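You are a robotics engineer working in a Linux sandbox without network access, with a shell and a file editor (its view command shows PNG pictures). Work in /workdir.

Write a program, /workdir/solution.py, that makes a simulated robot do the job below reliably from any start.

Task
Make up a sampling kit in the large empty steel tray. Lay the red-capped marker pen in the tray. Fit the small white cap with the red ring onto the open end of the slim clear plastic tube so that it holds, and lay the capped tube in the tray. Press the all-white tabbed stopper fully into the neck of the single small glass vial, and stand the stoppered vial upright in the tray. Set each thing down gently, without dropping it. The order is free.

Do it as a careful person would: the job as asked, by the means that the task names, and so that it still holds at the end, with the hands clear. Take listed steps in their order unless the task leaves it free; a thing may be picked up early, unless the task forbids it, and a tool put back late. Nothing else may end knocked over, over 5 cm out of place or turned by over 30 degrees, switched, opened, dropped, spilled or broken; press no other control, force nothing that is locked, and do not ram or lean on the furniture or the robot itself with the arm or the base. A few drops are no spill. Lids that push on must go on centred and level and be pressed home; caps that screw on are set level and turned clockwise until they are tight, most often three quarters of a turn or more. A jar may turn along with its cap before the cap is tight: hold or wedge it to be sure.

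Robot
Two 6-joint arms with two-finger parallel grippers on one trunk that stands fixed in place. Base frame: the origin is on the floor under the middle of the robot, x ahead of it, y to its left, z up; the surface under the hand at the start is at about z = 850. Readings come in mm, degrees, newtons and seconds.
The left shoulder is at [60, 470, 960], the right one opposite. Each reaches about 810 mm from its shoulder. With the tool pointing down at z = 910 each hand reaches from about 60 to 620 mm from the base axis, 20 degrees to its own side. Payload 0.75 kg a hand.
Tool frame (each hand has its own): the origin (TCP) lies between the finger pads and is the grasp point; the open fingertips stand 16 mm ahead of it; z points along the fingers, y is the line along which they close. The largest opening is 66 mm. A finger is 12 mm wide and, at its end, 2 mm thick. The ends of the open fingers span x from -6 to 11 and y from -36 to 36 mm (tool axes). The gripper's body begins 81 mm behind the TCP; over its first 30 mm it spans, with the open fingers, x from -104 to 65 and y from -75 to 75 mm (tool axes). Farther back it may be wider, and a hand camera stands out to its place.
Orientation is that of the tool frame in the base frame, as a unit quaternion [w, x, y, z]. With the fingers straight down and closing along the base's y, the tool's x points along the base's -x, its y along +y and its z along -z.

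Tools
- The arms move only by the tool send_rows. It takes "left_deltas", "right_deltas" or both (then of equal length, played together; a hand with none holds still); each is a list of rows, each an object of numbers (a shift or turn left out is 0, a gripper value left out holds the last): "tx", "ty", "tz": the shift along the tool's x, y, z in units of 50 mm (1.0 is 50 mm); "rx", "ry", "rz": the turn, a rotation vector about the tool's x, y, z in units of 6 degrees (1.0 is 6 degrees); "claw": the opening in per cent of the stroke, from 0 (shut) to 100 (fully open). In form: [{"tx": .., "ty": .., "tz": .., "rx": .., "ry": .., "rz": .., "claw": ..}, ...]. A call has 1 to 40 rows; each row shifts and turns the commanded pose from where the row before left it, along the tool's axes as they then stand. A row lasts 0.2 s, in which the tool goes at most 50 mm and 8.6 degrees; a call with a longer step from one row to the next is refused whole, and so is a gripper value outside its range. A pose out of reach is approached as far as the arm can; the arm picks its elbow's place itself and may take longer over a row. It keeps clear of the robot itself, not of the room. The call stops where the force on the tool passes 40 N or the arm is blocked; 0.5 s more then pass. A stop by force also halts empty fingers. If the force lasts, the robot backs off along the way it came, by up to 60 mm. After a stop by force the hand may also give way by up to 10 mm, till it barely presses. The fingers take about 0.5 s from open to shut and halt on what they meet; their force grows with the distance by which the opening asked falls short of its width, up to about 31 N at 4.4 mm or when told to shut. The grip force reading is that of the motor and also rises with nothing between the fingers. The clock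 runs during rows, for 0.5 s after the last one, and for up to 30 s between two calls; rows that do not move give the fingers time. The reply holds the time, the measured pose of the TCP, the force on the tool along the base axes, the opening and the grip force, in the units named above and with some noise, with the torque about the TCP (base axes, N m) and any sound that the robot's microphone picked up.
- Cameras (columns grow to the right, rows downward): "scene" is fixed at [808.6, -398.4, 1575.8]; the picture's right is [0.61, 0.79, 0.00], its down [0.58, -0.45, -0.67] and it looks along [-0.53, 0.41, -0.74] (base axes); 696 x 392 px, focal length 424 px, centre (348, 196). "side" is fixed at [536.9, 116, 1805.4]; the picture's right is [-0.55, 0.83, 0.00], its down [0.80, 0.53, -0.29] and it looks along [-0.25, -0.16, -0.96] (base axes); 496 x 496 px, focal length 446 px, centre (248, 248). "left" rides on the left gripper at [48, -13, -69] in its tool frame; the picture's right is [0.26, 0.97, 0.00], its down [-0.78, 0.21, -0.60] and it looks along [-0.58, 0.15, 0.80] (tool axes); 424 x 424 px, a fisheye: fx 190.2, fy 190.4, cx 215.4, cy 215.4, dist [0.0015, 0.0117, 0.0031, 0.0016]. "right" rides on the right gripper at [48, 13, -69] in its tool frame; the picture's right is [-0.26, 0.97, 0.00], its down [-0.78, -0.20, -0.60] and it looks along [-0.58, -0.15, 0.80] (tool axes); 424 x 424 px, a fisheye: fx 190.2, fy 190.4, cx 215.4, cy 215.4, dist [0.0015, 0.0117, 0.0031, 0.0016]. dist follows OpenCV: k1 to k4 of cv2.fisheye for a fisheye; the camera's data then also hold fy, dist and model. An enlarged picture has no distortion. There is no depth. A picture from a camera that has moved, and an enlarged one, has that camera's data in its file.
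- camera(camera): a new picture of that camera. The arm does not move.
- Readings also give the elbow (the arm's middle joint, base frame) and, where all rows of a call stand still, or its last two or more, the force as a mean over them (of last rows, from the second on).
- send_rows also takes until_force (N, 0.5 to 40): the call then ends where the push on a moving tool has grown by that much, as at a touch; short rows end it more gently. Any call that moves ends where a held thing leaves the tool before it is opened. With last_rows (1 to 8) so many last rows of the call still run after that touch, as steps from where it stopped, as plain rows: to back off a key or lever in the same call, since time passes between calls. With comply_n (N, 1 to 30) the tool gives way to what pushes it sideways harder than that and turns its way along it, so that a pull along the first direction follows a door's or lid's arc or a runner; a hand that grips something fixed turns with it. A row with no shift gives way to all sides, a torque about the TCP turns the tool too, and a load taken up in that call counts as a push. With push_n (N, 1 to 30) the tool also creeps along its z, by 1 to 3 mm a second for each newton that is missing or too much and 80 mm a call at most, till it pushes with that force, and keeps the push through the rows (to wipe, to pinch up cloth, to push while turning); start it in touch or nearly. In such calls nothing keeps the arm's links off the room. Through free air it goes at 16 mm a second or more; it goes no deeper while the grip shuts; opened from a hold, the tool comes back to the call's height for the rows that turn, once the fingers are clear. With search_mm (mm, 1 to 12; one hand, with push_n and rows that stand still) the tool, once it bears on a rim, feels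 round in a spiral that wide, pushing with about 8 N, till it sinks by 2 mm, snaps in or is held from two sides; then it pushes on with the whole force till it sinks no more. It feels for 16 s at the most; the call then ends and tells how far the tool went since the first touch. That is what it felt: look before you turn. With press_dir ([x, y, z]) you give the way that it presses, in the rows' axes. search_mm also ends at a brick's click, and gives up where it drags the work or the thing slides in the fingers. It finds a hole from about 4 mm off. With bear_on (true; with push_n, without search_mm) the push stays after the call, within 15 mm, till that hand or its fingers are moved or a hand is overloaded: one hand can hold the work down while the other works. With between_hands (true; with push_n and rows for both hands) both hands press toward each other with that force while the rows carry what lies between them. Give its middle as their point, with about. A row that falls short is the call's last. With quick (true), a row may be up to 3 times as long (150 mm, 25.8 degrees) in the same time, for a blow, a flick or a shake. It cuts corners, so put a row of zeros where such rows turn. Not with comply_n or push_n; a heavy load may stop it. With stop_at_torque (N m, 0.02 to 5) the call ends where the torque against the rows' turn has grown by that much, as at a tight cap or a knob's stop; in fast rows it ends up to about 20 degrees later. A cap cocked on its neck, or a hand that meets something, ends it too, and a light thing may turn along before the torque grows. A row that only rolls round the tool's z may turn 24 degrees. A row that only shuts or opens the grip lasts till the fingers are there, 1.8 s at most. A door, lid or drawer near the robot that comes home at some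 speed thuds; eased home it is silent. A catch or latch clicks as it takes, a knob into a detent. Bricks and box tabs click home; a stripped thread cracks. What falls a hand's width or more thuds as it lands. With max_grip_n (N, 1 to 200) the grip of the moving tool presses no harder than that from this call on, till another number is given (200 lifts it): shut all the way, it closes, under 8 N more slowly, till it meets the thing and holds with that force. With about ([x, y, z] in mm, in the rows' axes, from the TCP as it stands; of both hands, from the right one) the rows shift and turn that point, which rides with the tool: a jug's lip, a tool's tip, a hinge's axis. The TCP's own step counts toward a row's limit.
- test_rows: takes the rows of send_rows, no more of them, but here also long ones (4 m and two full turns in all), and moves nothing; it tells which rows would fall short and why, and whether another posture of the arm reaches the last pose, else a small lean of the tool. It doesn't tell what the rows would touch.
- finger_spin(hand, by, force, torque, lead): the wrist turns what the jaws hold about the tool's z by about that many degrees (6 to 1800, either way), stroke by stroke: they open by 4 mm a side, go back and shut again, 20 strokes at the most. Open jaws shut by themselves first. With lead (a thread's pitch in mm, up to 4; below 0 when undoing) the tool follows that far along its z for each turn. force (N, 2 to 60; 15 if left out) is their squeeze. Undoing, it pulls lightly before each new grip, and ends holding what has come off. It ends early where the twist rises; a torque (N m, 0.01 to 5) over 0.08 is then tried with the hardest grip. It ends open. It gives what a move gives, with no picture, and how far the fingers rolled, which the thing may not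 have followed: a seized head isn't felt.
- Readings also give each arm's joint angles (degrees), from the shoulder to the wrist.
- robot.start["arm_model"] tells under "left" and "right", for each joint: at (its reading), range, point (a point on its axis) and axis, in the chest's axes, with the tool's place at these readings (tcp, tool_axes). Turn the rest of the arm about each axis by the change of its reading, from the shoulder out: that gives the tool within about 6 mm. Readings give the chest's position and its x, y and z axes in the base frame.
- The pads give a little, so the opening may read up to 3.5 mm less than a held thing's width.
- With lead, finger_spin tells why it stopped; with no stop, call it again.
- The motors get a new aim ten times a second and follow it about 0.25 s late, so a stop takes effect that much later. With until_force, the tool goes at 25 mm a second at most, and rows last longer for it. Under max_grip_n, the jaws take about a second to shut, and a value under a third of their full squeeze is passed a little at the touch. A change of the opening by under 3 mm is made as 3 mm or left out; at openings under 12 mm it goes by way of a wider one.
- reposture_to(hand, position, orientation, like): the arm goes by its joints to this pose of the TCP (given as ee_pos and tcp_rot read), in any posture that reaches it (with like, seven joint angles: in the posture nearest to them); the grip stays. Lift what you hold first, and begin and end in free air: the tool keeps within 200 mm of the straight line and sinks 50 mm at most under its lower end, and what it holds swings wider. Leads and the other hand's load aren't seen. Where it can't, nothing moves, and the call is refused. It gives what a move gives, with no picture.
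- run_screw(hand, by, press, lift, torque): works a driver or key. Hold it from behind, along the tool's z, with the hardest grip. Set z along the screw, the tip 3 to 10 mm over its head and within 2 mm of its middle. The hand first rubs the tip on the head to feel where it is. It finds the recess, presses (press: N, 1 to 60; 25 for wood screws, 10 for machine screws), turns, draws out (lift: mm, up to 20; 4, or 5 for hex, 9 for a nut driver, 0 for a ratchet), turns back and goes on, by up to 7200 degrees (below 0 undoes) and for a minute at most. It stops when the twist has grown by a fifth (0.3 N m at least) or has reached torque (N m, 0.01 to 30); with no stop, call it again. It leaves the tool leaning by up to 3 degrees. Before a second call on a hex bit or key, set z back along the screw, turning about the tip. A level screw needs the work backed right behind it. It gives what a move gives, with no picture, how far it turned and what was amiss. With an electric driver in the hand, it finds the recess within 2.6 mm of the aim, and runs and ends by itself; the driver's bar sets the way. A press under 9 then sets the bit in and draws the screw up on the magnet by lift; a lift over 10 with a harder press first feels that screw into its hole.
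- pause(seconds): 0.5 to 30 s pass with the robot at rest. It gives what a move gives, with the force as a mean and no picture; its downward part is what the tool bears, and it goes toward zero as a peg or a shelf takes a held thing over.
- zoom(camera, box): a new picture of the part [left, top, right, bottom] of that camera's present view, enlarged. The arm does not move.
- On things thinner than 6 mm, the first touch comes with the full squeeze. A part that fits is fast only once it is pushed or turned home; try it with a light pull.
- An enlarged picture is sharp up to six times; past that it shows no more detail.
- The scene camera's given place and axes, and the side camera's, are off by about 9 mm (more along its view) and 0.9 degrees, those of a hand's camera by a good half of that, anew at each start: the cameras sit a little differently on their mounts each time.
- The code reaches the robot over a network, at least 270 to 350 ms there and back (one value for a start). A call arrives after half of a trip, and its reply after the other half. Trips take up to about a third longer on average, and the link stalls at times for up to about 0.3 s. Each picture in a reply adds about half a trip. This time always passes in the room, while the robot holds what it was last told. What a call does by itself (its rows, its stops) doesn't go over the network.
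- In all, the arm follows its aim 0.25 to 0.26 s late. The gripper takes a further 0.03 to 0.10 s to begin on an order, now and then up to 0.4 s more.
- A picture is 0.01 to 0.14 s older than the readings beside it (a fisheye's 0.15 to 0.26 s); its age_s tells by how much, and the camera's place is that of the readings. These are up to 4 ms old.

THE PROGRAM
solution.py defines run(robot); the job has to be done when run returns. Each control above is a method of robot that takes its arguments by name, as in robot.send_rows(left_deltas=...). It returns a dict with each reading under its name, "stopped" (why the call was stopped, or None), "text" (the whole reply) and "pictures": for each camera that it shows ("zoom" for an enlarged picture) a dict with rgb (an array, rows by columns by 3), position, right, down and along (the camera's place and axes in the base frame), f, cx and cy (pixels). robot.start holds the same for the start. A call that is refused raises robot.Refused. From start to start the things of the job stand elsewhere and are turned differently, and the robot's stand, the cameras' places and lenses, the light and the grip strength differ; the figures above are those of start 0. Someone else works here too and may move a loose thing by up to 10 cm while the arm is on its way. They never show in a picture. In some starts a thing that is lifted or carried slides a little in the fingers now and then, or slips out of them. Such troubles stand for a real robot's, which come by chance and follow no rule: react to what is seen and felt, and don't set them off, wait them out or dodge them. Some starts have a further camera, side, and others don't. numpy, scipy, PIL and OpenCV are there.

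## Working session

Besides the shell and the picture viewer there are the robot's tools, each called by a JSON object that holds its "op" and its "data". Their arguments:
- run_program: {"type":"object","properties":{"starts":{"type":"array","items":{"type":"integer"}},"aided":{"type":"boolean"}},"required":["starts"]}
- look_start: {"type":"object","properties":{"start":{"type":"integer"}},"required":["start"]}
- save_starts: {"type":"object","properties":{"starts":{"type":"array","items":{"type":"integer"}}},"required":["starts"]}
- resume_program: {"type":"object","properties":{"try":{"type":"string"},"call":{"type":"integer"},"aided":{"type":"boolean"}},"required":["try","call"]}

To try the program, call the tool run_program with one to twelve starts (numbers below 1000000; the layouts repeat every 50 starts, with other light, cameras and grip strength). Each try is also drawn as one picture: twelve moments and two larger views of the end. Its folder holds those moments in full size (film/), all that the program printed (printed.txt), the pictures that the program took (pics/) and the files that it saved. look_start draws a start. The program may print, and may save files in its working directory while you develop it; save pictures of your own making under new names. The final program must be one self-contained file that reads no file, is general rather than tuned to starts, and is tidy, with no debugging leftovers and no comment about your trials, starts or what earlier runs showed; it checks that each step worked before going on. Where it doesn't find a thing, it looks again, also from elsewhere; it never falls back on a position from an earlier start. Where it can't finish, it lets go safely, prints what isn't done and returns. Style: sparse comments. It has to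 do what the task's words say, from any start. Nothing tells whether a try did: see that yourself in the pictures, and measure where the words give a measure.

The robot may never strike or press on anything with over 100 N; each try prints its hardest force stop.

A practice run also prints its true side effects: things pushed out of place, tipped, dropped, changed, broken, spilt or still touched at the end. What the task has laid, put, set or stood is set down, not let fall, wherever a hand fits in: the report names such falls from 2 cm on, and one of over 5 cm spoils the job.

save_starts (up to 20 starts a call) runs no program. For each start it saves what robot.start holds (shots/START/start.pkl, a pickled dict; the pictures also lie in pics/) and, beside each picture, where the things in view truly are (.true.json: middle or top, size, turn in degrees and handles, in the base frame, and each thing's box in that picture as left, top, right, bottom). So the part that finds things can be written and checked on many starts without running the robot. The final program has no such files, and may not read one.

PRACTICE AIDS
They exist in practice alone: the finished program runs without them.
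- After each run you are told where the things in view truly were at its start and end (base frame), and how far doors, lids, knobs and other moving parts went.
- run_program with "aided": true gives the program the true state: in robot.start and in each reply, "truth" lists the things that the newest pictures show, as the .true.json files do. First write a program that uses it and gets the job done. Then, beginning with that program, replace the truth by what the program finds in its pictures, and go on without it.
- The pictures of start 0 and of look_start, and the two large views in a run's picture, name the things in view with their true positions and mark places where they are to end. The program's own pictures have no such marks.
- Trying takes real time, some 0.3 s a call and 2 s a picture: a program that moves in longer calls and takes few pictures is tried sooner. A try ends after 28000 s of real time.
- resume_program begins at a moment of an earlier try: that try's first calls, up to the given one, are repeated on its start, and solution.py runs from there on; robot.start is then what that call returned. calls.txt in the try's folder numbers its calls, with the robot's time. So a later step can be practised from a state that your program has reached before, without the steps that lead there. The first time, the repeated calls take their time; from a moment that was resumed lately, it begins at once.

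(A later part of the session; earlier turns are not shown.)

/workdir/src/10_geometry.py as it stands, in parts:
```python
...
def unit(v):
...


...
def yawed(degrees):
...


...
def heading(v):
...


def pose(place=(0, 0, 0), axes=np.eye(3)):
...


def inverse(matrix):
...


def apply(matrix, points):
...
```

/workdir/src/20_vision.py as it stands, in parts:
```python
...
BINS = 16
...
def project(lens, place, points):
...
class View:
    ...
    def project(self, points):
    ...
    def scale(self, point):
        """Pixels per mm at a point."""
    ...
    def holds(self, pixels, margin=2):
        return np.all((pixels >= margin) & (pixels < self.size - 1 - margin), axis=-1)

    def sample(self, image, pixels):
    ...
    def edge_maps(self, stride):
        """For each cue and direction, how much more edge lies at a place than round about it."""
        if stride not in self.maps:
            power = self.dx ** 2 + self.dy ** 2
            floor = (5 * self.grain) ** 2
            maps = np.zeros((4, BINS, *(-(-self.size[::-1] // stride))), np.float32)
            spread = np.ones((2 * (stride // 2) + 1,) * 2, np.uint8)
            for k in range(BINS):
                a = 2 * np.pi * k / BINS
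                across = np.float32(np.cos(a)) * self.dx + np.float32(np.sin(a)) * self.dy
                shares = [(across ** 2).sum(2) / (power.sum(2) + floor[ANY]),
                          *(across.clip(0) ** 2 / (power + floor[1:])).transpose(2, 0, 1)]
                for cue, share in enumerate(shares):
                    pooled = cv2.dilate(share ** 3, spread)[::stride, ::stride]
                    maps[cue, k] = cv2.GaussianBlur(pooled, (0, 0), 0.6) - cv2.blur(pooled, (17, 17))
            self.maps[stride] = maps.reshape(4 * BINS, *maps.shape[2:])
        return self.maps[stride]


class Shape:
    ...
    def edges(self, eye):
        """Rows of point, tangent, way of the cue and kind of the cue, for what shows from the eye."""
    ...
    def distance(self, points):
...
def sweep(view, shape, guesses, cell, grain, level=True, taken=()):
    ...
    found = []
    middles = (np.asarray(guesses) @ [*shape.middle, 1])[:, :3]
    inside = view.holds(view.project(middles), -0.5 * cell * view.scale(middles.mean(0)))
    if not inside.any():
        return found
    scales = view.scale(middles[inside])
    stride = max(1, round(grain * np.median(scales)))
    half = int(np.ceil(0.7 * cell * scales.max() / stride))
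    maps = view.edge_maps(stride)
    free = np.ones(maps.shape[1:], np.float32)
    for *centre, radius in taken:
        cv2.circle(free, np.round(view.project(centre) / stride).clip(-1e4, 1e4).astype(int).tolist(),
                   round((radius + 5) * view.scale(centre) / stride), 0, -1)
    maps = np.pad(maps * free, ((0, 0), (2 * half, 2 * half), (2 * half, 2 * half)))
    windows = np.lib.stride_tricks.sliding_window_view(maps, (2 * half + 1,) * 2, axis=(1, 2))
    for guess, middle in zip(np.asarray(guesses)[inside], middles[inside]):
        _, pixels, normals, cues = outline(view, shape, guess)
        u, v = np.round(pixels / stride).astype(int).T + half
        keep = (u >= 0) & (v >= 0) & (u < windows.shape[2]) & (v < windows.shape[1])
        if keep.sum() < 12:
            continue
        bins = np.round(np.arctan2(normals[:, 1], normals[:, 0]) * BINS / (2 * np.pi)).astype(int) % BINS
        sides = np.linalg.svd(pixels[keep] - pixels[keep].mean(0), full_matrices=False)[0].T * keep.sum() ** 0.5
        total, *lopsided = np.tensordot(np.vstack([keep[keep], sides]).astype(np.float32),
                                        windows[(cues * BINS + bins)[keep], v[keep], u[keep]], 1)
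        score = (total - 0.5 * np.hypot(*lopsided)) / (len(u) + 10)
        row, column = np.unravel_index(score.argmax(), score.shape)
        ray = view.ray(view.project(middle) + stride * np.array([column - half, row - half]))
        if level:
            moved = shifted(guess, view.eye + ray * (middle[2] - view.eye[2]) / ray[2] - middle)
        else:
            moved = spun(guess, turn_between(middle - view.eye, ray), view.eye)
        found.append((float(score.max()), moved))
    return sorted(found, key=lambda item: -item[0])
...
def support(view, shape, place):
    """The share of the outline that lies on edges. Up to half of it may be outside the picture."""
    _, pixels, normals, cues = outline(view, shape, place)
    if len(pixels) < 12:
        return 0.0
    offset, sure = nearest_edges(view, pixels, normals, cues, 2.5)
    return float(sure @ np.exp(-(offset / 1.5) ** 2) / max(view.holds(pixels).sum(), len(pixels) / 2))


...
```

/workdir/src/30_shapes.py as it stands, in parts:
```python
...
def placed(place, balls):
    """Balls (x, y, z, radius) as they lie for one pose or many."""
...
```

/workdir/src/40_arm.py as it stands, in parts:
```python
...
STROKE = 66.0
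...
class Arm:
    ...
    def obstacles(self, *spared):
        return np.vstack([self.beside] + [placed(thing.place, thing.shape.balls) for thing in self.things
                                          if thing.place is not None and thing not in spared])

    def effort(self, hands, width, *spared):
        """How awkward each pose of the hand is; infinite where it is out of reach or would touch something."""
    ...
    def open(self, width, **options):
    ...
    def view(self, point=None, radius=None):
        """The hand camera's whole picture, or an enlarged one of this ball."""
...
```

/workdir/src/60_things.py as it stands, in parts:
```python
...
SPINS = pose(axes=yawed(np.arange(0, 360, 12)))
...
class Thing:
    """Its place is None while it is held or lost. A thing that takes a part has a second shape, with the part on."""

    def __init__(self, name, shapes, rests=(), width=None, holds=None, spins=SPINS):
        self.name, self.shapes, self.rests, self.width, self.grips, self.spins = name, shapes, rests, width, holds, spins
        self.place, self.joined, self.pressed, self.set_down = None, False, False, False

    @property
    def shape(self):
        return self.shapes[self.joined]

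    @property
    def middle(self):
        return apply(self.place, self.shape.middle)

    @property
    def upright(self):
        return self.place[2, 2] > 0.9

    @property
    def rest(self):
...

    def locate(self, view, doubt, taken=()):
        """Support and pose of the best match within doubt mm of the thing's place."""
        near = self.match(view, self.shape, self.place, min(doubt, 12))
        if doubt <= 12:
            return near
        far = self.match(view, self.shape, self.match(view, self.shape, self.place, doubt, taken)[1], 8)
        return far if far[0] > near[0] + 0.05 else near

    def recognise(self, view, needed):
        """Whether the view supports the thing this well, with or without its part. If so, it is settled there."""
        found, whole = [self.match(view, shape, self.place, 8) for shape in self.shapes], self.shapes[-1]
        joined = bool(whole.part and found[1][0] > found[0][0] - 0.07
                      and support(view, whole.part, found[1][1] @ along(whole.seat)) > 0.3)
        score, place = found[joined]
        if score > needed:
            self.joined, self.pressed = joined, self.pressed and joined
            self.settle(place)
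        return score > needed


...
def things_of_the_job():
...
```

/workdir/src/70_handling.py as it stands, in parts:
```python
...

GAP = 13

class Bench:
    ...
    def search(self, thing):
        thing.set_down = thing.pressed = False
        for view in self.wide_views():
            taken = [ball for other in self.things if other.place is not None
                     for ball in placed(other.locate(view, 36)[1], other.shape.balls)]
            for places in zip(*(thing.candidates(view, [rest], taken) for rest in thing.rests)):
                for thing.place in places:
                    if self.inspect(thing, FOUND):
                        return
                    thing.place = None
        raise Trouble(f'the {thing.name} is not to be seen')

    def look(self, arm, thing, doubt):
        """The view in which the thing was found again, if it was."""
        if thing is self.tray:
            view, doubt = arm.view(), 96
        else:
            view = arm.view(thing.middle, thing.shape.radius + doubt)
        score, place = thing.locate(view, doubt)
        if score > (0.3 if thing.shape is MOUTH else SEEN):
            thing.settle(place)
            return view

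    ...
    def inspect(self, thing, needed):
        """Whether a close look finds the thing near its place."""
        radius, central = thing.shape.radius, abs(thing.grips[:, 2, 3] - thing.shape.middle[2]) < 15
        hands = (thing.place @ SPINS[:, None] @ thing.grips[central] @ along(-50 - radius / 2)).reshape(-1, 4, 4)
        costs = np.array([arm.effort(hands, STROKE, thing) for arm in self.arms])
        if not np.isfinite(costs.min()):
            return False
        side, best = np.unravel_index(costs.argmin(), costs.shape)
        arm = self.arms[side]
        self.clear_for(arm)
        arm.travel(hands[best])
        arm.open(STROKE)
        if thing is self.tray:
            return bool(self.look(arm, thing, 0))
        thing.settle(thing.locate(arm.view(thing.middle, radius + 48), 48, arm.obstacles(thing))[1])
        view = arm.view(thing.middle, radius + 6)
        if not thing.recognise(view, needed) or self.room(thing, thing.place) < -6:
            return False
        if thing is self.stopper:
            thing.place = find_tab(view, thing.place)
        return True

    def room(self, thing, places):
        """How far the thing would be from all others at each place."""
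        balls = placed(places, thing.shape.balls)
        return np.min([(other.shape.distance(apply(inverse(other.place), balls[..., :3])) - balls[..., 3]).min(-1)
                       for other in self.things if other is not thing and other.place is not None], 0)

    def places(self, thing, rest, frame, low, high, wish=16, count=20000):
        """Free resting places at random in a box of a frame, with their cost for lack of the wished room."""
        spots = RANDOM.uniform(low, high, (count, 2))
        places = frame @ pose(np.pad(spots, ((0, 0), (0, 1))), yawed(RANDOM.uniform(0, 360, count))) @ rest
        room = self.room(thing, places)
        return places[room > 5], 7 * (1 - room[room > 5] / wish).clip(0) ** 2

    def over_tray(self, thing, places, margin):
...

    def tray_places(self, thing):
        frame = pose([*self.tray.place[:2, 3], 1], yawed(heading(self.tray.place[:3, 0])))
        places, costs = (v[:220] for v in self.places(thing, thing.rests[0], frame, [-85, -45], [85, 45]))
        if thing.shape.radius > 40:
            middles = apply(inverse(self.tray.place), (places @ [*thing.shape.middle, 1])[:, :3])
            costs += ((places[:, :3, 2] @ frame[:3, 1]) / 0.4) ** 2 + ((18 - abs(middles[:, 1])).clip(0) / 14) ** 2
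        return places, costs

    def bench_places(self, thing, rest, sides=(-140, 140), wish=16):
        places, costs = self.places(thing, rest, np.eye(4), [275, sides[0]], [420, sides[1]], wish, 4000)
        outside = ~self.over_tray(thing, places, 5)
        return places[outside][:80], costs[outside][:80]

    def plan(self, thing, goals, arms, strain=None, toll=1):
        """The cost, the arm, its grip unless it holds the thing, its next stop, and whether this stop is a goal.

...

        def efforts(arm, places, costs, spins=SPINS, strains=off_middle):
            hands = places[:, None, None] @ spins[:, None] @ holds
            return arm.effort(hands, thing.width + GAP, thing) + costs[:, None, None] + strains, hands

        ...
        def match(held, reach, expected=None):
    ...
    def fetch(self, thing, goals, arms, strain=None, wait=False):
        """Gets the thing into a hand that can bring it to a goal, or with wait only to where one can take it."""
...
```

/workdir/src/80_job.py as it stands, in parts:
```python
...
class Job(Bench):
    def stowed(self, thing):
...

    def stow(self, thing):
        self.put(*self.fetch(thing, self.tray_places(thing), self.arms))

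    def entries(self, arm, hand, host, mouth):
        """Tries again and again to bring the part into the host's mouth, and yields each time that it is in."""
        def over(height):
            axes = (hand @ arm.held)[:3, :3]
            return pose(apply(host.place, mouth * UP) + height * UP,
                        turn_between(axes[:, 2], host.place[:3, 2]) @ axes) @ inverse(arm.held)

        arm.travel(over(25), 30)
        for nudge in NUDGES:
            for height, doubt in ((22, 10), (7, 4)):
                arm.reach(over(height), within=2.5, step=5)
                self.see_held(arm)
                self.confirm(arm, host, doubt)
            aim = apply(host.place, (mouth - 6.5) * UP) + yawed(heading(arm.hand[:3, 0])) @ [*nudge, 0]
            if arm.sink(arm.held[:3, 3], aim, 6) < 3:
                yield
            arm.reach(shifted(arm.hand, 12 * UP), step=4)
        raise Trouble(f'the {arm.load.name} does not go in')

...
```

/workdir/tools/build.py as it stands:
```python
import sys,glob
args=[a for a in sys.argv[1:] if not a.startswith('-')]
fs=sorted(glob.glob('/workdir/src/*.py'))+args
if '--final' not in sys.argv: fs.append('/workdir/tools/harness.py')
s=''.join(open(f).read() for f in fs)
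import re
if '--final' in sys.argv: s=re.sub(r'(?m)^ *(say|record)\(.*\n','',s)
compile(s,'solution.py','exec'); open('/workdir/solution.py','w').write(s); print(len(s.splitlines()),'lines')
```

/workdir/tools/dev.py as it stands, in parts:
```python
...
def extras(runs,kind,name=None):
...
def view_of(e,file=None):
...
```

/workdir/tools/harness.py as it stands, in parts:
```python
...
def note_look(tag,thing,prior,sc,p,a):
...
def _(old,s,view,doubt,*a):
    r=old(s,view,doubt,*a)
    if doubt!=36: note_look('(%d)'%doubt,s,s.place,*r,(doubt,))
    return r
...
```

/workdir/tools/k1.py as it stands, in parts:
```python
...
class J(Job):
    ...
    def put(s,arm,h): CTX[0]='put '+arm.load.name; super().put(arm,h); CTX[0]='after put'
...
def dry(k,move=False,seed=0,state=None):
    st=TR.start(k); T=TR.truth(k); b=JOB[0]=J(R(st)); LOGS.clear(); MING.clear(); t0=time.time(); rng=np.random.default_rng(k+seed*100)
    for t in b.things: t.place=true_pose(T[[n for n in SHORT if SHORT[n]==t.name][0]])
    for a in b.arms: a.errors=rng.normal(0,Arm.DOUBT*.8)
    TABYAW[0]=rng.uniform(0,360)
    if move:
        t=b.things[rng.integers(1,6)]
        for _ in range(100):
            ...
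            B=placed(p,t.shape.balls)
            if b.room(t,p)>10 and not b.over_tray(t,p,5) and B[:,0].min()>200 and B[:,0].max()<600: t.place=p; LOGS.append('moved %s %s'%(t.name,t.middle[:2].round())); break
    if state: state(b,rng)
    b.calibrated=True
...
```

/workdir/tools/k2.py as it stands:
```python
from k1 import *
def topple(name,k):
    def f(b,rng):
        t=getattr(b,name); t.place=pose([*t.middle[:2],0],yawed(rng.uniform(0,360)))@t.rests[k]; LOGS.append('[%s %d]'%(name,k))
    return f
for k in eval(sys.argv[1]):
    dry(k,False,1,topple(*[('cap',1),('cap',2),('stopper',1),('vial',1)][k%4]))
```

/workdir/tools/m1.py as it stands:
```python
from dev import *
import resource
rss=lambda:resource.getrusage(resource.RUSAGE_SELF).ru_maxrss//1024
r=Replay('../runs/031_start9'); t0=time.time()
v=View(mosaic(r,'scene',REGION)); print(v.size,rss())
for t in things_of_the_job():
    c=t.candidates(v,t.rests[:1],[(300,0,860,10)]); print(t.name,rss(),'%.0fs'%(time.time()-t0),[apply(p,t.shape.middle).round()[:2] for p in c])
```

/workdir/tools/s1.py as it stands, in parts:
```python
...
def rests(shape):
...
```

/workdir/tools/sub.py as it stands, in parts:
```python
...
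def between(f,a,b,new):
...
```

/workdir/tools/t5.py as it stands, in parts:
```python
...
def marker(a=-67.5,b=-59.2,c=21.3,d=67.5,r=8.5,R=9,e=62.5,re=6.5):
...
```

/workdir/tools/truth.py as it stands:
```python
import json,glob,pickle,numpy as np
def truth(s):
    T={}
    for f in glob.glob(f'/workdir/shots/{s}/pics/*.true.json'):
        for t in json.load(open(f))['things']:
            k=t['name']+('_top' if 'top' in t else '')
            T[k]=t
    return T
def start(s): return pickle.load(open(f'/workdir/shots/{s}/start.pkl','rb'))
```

View /workdir/v/a.png

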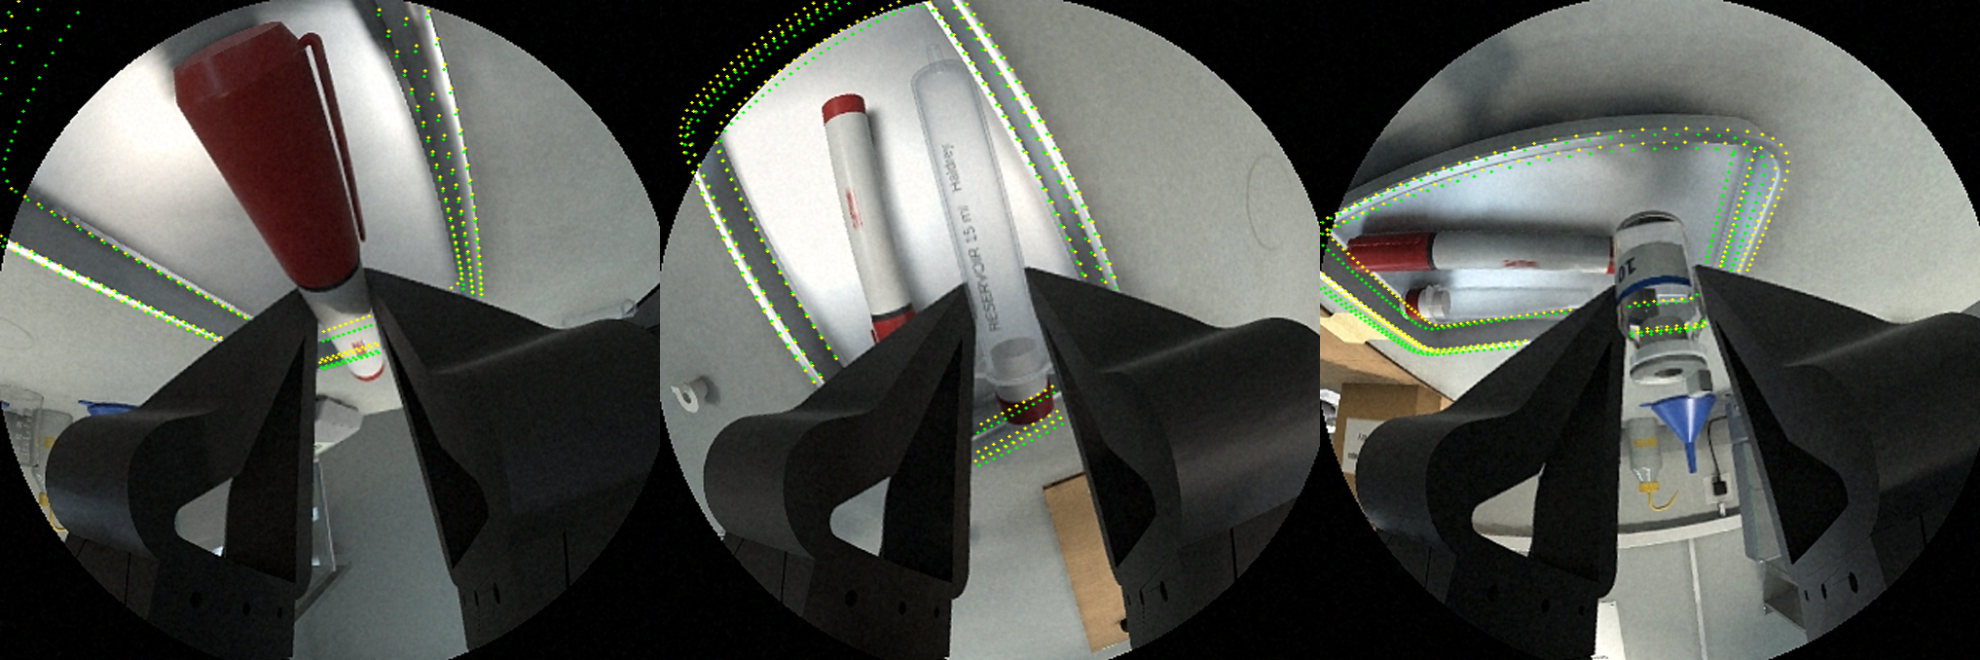

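```bash
cd /workdir; cat > /tmp/ed.py <<'EOF'
import sys; sys.path.insert(0,'tools'); from sub import sub, between
sub('20','''        return np.all((pixels >= margin) & (pixels < self.size - 1 - margin), axis=-1)
''','''        if 'dist' in self.data:
            return np.linalg.norm(pixels - (self.size - 1) / 2, axis=-1) < self.size[1] / 2 - 3 - margin
        return np.all((pixels >= margin) & (pixels < self.size - 1 - margin), axis=-1)
''')
sub('20','''maps = np.zeros((4, BINS, *(-(-self.size[::-1] // stride))), np.float32)''','''maps = np.zeros((4, BINS, *(-(-self.size[::-1] // stride))), np.int8)''')
sub('20','''maps[cue, k] = cv2.GaussianBlur(pooled, (0, 0), 0.6) - cv2.blur(pooled, (17, 17))''','''maps[cue, k] = np.rint(127 * (cv2.GaussianBlur(pooled, (0, 0), 0.6) - cv2.blur(pooled, (17, 17))))''')
sub('20','how much more edge lies at a place than round about it."""','how much more edge lies at a place than round about it, up to 127."""')
between('20','    maps = view.edge_maps(stride)\n','    windows =','''    maps = np.pad(view.edge_maps(stride), ((0, 0), (2 * half, 2 * half), (2 * half, 2 * half)))
    free = np.ones(maps.shape[1:], np.int8)
    for *centre, radius in taken:
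        pixel = np.round(view.project(centre) / stride + 2 * half).clip(-1e4, 1e4).astype(int)
        cv2.circle(free, pixel.tolist(), round((radius + 5) * view.scale(centre) / stride), 0, -1)
    maps *= free
''')
sub('20','/ (len(u) + 10)','/ (len(u) + 10) / 127')
sub('20','''    """The share of the outline that lies on edges. Up to half of it may be outside the picture."""''','''    """The share of the outline that lies on edges. Part of it may be hidden or outside the picture."""''')
sub('20','''    return float(sure @ np.exp(-(offset / 1.5) ** 2) / max(view.holds(pixels).sum(), len(pixels) / 2))''','''    count = max(view.holds(pixels).sum(), len(pixels) / 2, len(shape.rows) / 3)
    return float(sure @ np.exp(-(offset / 1.5) ** 2) / count)''')
between('60','    def locate(self','    def recognise','''    def locate(self, view, doubt, wide=0, taken=()):
        """Support and pose of the best match within doubt mm of the thing's place, or of a better one within wide."""
        near = self.match(view, self.shape, self.place, doubt)
        if not wide:
            return near
        far = self.match(view, self.shape, self.match(view, self.shape, self.place, wide, taken)[1], 8)
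        return far if far[0] > near[0] + 0.08 else near

''')
sub('70','other.locate(view, 36)','other.locate(view, 12, 36)')
between('70','        if thing is self.tray:\n            view, doubt','        if score > (0.3','''        if thing is self.tray:
            score, place = thing.locate(view := arm.view(), doubt, 96)
        else:
            score, place = thing.locate(view := arm.view(thing.middle, thing.shape.radius + doubt), doubt)
''')
sub('70','self.look(arm, thing, 0)','self.look(arm, thing, 12)')
sub('70','radius + 48), 48, arm','radius + 48), 12, 48, arm')
sub('70','''        costs = np.array([arm.effort(hands, STROKE, thing) for arm in self.arms])
''','''        costs = np.array([arm.effort(hands, STROKE, thing) + self.blocked(thing, (hands @ arm.mount)[:, :3, 3]) / 4
                          for arm in self.arms])
''')
sub('70','self.room(thing, thing.place) < -6','self.room(thing, thing.balls) < -6')
between('70','    def room(self','    def places','''    def room(self, thing, balls):
        """How far each set of balls is from all but this thing."""
        return np.min([(other.shape.distance(apply(inverse(other.place), balls[..., :3])) - balls[..., 3]).min(-1)
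                       for other in self.things if other is not thing and other.place is not None], 0)

    def blocked(self, thing, eyes):
        """How deep other things reach into the line of sight from each eye."""
        rays = np.pad(unit(eyes[:, None] - thing.balls[:, :3]), ((0, 0), (0, 0), (0, 1)))
        return np.max([-self.room(thing, thing.balls + step * rays) for step in range(10, 70, 10)], 0).clip(0)

''')
sub('70','room = self.room(thing, places)','room = self.room(thing, placed(places, thing.shape.balls))')
sub('70','''        places, costs = self.places(thing, rest, np.eye(4), [275, sides[0]], [420, sides[1]], wish, 4000)
        outside = ~self.over_tray(thing, places, 5)
        return places[outside][:80], costs[outside][:80]''','''        places, costs = self.places(thing, rest, np.eye(4), [FRONT, sides[0]], [430, sides[1]], wish, 4000)
        good = ~self.over_tray(thing, places, 5) & (placed(places, thing.shape.balls)[..., 0].min(-1) > FRONT)
        return places[good][:80], costs[good][:80]''')
sub('70','GAP = 13','GAP = 13  # By so much the fingers open wider than a thing.\nFRONT = 290  # Nothing is set down nearer to the robot, for the bench\'s edge.')
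sub('60','''    @property
    def upright''','''    @property
    def balls(self):
        return placed(self.place, self.shape.balls)

    @property
    def upright''')
between('40','        return np.vstack([self.beside] + [placed','    def effort','''        return np.vstack([self.beside] + [thing.balls for thing in self.things
                                          if thing.place is not None and thing not in spared])

''')
s=open('tools/harness.py').read()
s=s.replace('''    if doubt!=36: note_look('(%d)'%doubt,s,s.place,*r,(doubt,))''','''    if a[:1]!=(36,): note_look('(%d)'%(a and a[0] or doubt),s,s.place,*r,(doubt,*a[:1]))''')
open('tools/harness.py','w').write(s)
s=open('tools/k1.py').read().replace('b.room(t,p)','b.room(t,B)'); open('tools/k1.py','w').write(s)
EOF
python3 /tmp/ed.py; grep -n "room(" tools/k2.py; cd tools; python3 m1.py; cat > t17.py <<'EOF'
from dev import *
import collections
# replay of all looks with the present code
runs=[r for a in sys.argv[2:] for r in sorted(glob.glob('../runs/'+a+'*')) if os.path.exists(r+'/extra.pkl')]
M={'mouth':-52,'marker':0,'tube':-52,'cap':14,'stopper':10,'vial':22.4,'tray':11}
for run in runs:
    out=[]
    for e in extras([run],'look',sys.argv[1]):
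        if e['args'][0]=='rec': continue
        v=view_of(e); t=[t for t in things_of_the_job() if t.name==e['name']][0]; t.place=e['prior']
        a=e['args'] if len(e['args'])>1 or e['args'][0]<=12 else (6 if e['held'] is not None else 12,e['args'][0])
        sc,p=t.locate(v,*a); er=lambda p:(apply(p,[0,0,M[e['name']]])-e['truth']['centre'])[:2].round().astype(int)
        out.append('%.2f%s>%.2f%s'%(e['score'],er(e['place']),sc,er(p))); 
    print(run[-11:],' '.join(out))
EOF
python3 t17.py tray 030 031 | sed 's/  */ /g'
```

```text
[1164  801] 197
tray 280 6s [array([463.,  -9.]), array([443., -33.]), array([227., 249.])]
marker 280 9s [array([425., 268.]), array([411., 305.]), array([432., 249.])]
cap 375 11s [array([214.,  20.]), array([ 177., -120.]), array([295.,  13.])]
vial 375 11s [array([304.,  19.]), array([231.,  28.]), array([ 189., -111.])]
stopper 375 12s [array([207.,  16.]), array([ 170., -125.]), array([410., 330.])]
tube 375 15s [array([417., 290.]), array([ 584., -260.]), array([ 407., -100.])]
/030_start5 0.83[-7 1]>0.83[-7 1] 0.65[-7 1]>0.62[-7 1] 0.69[-8 2]>0.71[-8 1] 0.60[-7 1]>0.56[-7 1] 0.82[-7 1]>0.82[-7 1]
/030_start6 0.87[ 3 -4]>0.87[ 3 -4] 0.72[ 3 -4]>0.70[ 3 -4] 0.64[ 2 -2]>0.71[ 2 -2] 0.56[ 2 -2]>0.54[ 2 -2] 0.86[ 2 -4]>0.86[ 2 -4]
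/030_start7 0.81[4 9]>0.81[4 9] 0.51[ 4 13]>0.59[4 8] 0.66[4 9]>0.71[4 9] 0.68[5 8]>0.72[5 8] 0.80[4 9]>0.80[4 9]
/030_start8 0.86[-1 2]>0.86[-1 2] 0.80[-1 2]>0.74[-1 2] 0.81[-2 2]>0.81[-1 2] 0.67[-3 2]>0.60[-3 2] 0.83[-2 2]>0.83[-2 2]
031_start11 0.85[ 3 -4]>0.85[ 3 -4] 0.83[ 3 -4]>0.83[ 3 -4] 0.59[ 2 -3]>0.55[ 2 -3] 0.87[ 3 -4]>0.87[ 3 -4] 0.55[ 3 -3]>0.57[ 3 -3] 0.60[ 3 -4]>0.59[ 3 -4] 0.83[ 3 -4]>0.83[ 3 -4] 0.83[ 3 -4]>0.83[ 3 -4]
031_start12 0.87[ 0 -1]>0.87[ 0 -1] 0.89[ 0 -1]>0.89[ 0 -1] 0.68[ 0 -1]>0.65[ 0 -1] 0.62[ 0 -1]>0.68[ 0 -1] 0.65[-1 -1]>0.65[ 0 -1] 0.85[ 0 -1]>0.85[ 0 -1]
031_start13 0.71[ 2 -3]>0.71[ 2 -3] 0.67[ 4 -16]>0.63[ 2 -2] 0.64[ 3 -11]>0.76[ 3 -11] 0.56[ 2 -2]>0.52[ 2 -2] 0.72[ 2 -3]>0.72[ 2 -3]
031_start14 0.76[-5 2]>0.76[-5 2] 0.62[-5 2]>0.65[-5 2] 0.78[-6 2]>0.79[-6 2] 0.63[-6 3]>0.59[-6 2] 0.72[-5 2]>0.72[-5 2]
/031_start9 0.71[-4 1]>0.71[-4 1] 0.58[-4 1]>0.54[-4 1] 0.54[-3 1]>0.55[-3 1] 0.71[-4 0]>0.68[-3 0] 0.71[-4 1]>0.71[-4 1]
```

```bash
cd /workdir/tools; (timeout 560 python3 k1.py "range(0,15)" > /tmp/k1a.txt 2>&1 &) ; timeout 560 python3 k1.py "range(15,30)" > /tmp/k1b.txt 2>&1; sleep 8; cat /tmp/k1a.txt /tmp/k1b.txt | cut -d'|' -f1 | cut -c1-170
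```

```text
0 TROUBLE no way to move the tube 9s l:marker 2 r:cap 0 l:tube 1 inf 
1 ok 15s l:marker r:marker 1 r:cap 0 l:tube 1 r:tube 1 r:stopper 0 r:vial 2 
2 ok 12s l:marker r:marker 1 r:cap 0 l:tube 1 r:tube 1 r:stopper 0 r:vial 2 
3 ok 11s l:marker 3 r:cap 0 l:tube 1 l:tube 3 r:stopper 0 r:vial 2 
4 ok 8s l:marker 1 r:cap 0 l:tube 1 2 r:stopper 0 r:vial 3 
5 ok 11s l:marker 1 r:cap 0 l:tube 1 r:tube 3 r:stopper 0 r:vial 2 
6 ok 8s l:marker 0 r:cap 0 l:tube 1 r:stopper 1 r:vial 3 
7 ok 17s LIMIT after put left [-61.  43.  29.   0. 108. -61.] l:marker r:marker 0 r:cap 0 l:tube 1 r:tube 0 r:stopper 0 r:vial 1 
8 ok 9s l:marker 1 r:cap 0 l:tube 1 2 r:stopper 0 r:vial 2 
9 ok 14s l:marker r:marker 1 r:cap 0 l:tube 1 r:tube 1 r:stopper 0 l:vial 1 
10 ok 8s l:marker 1 r:cap 0 l:tube 1 4 r:stopper 0 r:vial 1 
11 ok 12s l:marker r:marker LIMIT take marker left [-56.  51.  30.   2.  94. -70.] 1 r:cap 0 l:tube 1 r:tube 1 r:stopper 0 r:vial l:vial 3 
12 ok 18s l:marker r:marker LIMIT take marker left [-61.  51.  32.  -2.  90.  17.] 0 r:cap 0 l:tube 1 r:tube 0 r:stopper 0 r:vial 1 
13 ok 13s l:marker r:marker 4 r:cap 0 l:tube 1 r:tube 6 r:stopper 0 r:vial 1 
14 ok 14s l:marker r:marker 0 r:cap 0 l:tube 1 4 r:stopper 0 r:vial 1 
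15 ok 14s l:marker r:marker 2 r:cap 0 l:tube 1 r:tube 2 r:stopper 0 r:vial 3 
16 ok 11s l:marker 2 r:cap 0 l:tube 1 l:tube 2 r:stopper 0 r:vial 1 
17 ok 19s LIMIT after put left [-60.  41.  29.   0. 111. -60.] l:marker l:marker r:marker 1 r:cap 0 l:tube 1 r:tube 1 r:stopper 0 r:vial 2 
18 ok 10s l:marker 1 r:cap 0 l:tube 1 l:tube 2 r:stopper 0 r:vial 1 
19 ok 12s l:marker r:marker 1 r:cap 0 l:tube 1 r:tube 3 r:stopper 0 r:vial l:vial 4 
20 ok 15s l:marker l:marker r:marker 2 r:cap 0 l:tube 1 r:tube 2 r:stopper 0 r:vial 5 
21 ok 9s l:marker 1 r:cap 0 l:tube 1 3 r:stopper 0 r:vial 3 
22 ok 18s LIMIT after put left [-61.  43.  29.  -0. 108. -61.] l:marker r:marker 0 r:cap 0 l:tube 1 r:tube 0 r:stopper 0 r:vial 1 
23 ok 9s l:marker 0 r:cap 0 l:tube 1 2 r:stopper 0 r:vial l:vial 2 
24 ok 14s l:marker r:marker 1 r:cap 0 l:tube 1 r:tube 1 r:stopper 0 r:vial 1 
25 ok 13s l:marker r:marker 2 r:cap 0 l:tube 1 r:tube 3 r:stopper 0 r:vial 1 
26 ok 8s l:marker 1 r:cap 0 l:tube 1 3 r:stopper 0 r:vial l:vial 3 
27 ok 15s l:marker r:marker 0 r:cap 0 l:tube 1 r:tube 1 r:stopper 0 r:vial 1 
28 ok 9s l:marker 3 r:cap 0 l:tube 1 l:tube 2 r:stopper 0 r:vial 3 
29 ok 9s l:marker 0 r:cap 0 l:tube 1 0 r:stopper 0 r:vial 1 
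```

```bash
cd /workdir/tools; cat > k3.py <<'EOF'
from k1 import *
dry(0); b=JOB[0]
print('tray',b.tray.place[:3,3],heading(b.tray.place[:3,0]),'marker',apply(inverse(b.tray.place),b.marker.middle),heading((inverse(b.tray.place)@b.marker.place)[:3,2]))
print([a.errors[:6] for a in b.arms],[(t.name,t.middle.round()) for t in b.things if t.place is not None])
t=b.tube
for rep in range(3):
  for P,C in (b.tray_places(t),b.bench_places(t,t.rests[0])):
    print(len(P),end=' ')
    for a in b.arms:
        H=P[:,None,None]@SPINS[:,None]@t.grips; E=a.effort(H,t.width+GAP,t); print(a.side,np.isfinite(E).any((1,2)).sum(),E.min().round(1),end=' ')
    a=b.left; E=a.effort(P[:,None]@SPINS@inverse(a.held),t.width+GAP,t); print('held',np.isfinite(E).any(1).sum(),E.min().round(1), (P@[0,0,-52,1])[:,:2].mean(0).round())
EOF
python3 k3.py | cut -c1-350
```

```text
0 TROUBLE no way to move the tube 8s l:marker 2 r:cap 0 l:tube 1 inf | high {'marker': 38, 'cap': 153, 'tube': 37}
tray [542.01 -21.01 849.54] -36.0 marker [ -9.06 -13.09  11.03] -11.446680505374863
[array([ 0.25, -0.26,  1.28,  0.34, -1.29,  1.16]), array([-4.65, -0.44, -2.49, -2.34, -1.31, -1.01])] [('tray', array([542., -21., 861.])), ('marker', array([527., -26., 861.])), ('vial', array([ 453., -295.,  873.])), ('stopper', array([ 356., -288.,  856.]))]
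220 left 8 5.6 right 0 inf held 0 inf [560.  -2.]
80 left 72 0.0 right 68 0.0 held 29 0.2 [374.   8.]
220 left 3 6.4 right 0 inf held 0 inf [561.  -4.]
80 left 66 0.0 right 71 0.0 held 25 0.2 [375.  -8.]
220 left 3 6.3 right 0 inf held 0 inf [560.  -3.]
80 left 67 0.0 right 69 0.0 held 28 0.3 [369.  -8.]
```

```bash
cd /workdir; cat > /tmp/ed.py <<'EOF'
import sys; sys.path.insert(0,'tools'); from sub import sub, between
between('70','    def tray_places(self','    def bench_places','''    def tray_places(self, thing):
        frame = pose([*self.tray.place[:2, 3], 1], yawed(heading(self.tray.place[:3, 0])))
        places, costs = self.places(thing, thing.rests[0], frame, [-85, -45], [85, 45])
        askew = places[:, :3, 2] @ frame[:3, 1]
        return places[abs(askew) < 0.3][:220], (costs + (askew / 0.4) ** 2)[abs(askew) < 0.3][:220]

    def hindrance(self, thing, places, other):
        """For each place of the thing, how awkward it will be to lay the other in the tray beside it."""
        spots, costs = self.tray_places(other)
        hands, balls = spots[:, None, None] @ SPINS[:, None] @ other.grips, placed(spots, other.shapes[-1].balls)
        costs += np.min([arm.effort(hands, other.width + GAP, other).min((1, 2)) for arm in self.arms], 0)
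        gaps = np.array([thing.shape.distance(apply(back, balls[..., :3])) - balls[..., 3] for back in inverse(places)])
        return (costs + ((22 - gaps.min(2)).clip(0) / 5) ** 2).min(1).clip(0, 50)

''')
between('80','    def stow(self','    def entries','''    def stow(self, thing):
        places, costs = self.tray_places(thing)
        if thing is self.marker and not self.stowed(self.tube):
            extra = self.hindrance(thing, places, self.tube)
            costs += extra - extra.min()
        self.put(*self.fetch(thing, (places, costs), self.arms))

''')
EOF
python3 /tmp/ed.py; cd tools; (for s in 1 2 3; do timeout 560 python3 k1.py "[0,13,20,16]" $s; done > /tmp/k1a.txt 2>&1 &) ; for s in 4 5 6; do timeout 560 python3 k1.py "[0,13,3,28]" $s; done > /tmp/k1b.txt 2>&1; sleep 20; cat /tmp/k1a.txt /tmp/k1b.txt | cut -d'|' -f1 | cut -c1-170
```

```text
0 ok 12s moved vial [ 428. -361.] l:marker 3 r:cap 0 l:tube 1 l:tube 2 r:stopper 0 r:vial 2 
13 ok 15s moved cap [218. -45.] l:marker r:marker 4 r:cap 0 l:tube 1 r:tube 3 r:stopper 0 r:vial 2 
20 ok 13s moved cap [229.   3.] l:marker r:marker 2 r:cap 0 l:tube 1 r:tube 1 r:stopper 0 r:vial 3 
16 ok 13s moved vial [ 439. -150.] l:marker 2 r:cap 0 l:tube 1 r:tube 1 r:stopper 0 r:vial 2 
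0 ok 12s moved stopper [ 351. -340.] l:marker 2 r:cap 0 l:tube 1 l:tube 2 r:stopper 0 r:vial 1 
13 ok 16s moved stopper [ 439. -244.] l:marker r:marker 4 r:cap 0 l:tube 1 r:tube 2 r:stopper 0 r:vial 0 
20 ok 13s moved cap [254.   3.] l:marker r:marker LIMIT take marker left [-57.  55.  30.   0.  90. 115.] LIMIT take marker left [-56.  54.  32.   0.  90. 111.] 3 r:cap 0 
16 ok 14s moved tube [314.  68.] l:marker 2 r:cap 0 l:tube 1 r:tube 1 r:stopper 0 r:vial 1 
0 ok 12s moved cap [384. -94.] l:marker 3 r:cap 0 l:tube 1 l:tube 3 r:stopper 0 r:vial 1 
13 ok 15s moved vial [ 306. -224.] l:marker r:marker 4 r:cap 0 l:tube 1 r:tube 3 r:stopper 0 r:vial 2 
20 ok 13s moved vial [ 429. -235.] l:marker r:marker 2 r:cap 0 l:tube 1 r:tube 1 r:stopper 0 r:vial 4 
16 ok 10s moved marker [463. 125.] l:marker 2 r:cap 0 l:tube 1 3 r:stopper 0 r:vial 0 
0 ok 13s moved cap [ 259. -123.] l:marker 3 r:cap 0 l:tube 1 l:tube 2 r:stopper 0 r:vial 2 
13 ok 14s moved marker [472. 128.] l:marker r:marker 4 r:cap 0 l:tube 1 r:tube 3 r:stopper 0 r:vial 1 
3 ok 12s moved stopper [ 234. -343.] l:marker 2 r:cap 0 l:tube 1 l:tube 2 r:stopper 0 r:vial 2 
28 ok 9s moved cap [293.  54.] l:marker 2 r:cap 0 l:tube 1 l:tube 1 r:stopper 0 r:vial 4 
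0 ok 12s moved cap [ 238. -124.] l:marker 2 r:cap 0 l:tube 1 l:tube 2 r:stopper 0 r:vial 2 
13 ok 15s moved marker [303. 197.] l:marker r:marker LIMIT take marker left [-46.  53.  31.   2.  95.  79.] 5 r:cap 0 l:tube 1 r:tube 5 FAR put tube 681 r:stopper 0 r:via
3 ok 11s moved tube [256. 156.] l:marker 3 r:cap 0 l:tube 1 l:tube 2 r:stopper 0 r:vial 2 
28 ok 10s moved cap [312.  53.] l:marker 3 r:cap LIMIT take cap left [-40.  56.  31.  -2.  85.  25.] 0 l:tube 1 l:tube 2 r:stopper 0 r:vial 4 
0 ok 12s moved stopper [ 367. -367.] l:marker 2 r:cap 0 l:tube 1 l:tube 2 r:stopper 0 r:vial 1 
13 ok 15s moved cap [371. -55.] l:marker r:marker 5 r:cap 0 l:tube 1 r:tube 5 r:stopper 0 r:vial 1 
3 ok 11s moved marker [367. 157.] l:marker 3 r:cap 0 l:tube 1 l:tube 2 r:stopper 0 r:vial 2 
28 ok 10s moved tube [397. 116.] l:marker 2 r:cap 0 l:tube 1 l:tube 2 r:stopper 0 r:vial 4 
```

```bash
cd /workdir; python3 tools/build.py; du -sh runs; df -h . | tail -1
```

```text
1501 lines
1.2G	runs
/dev/vda        252G  2.8G   79G   4% /
```

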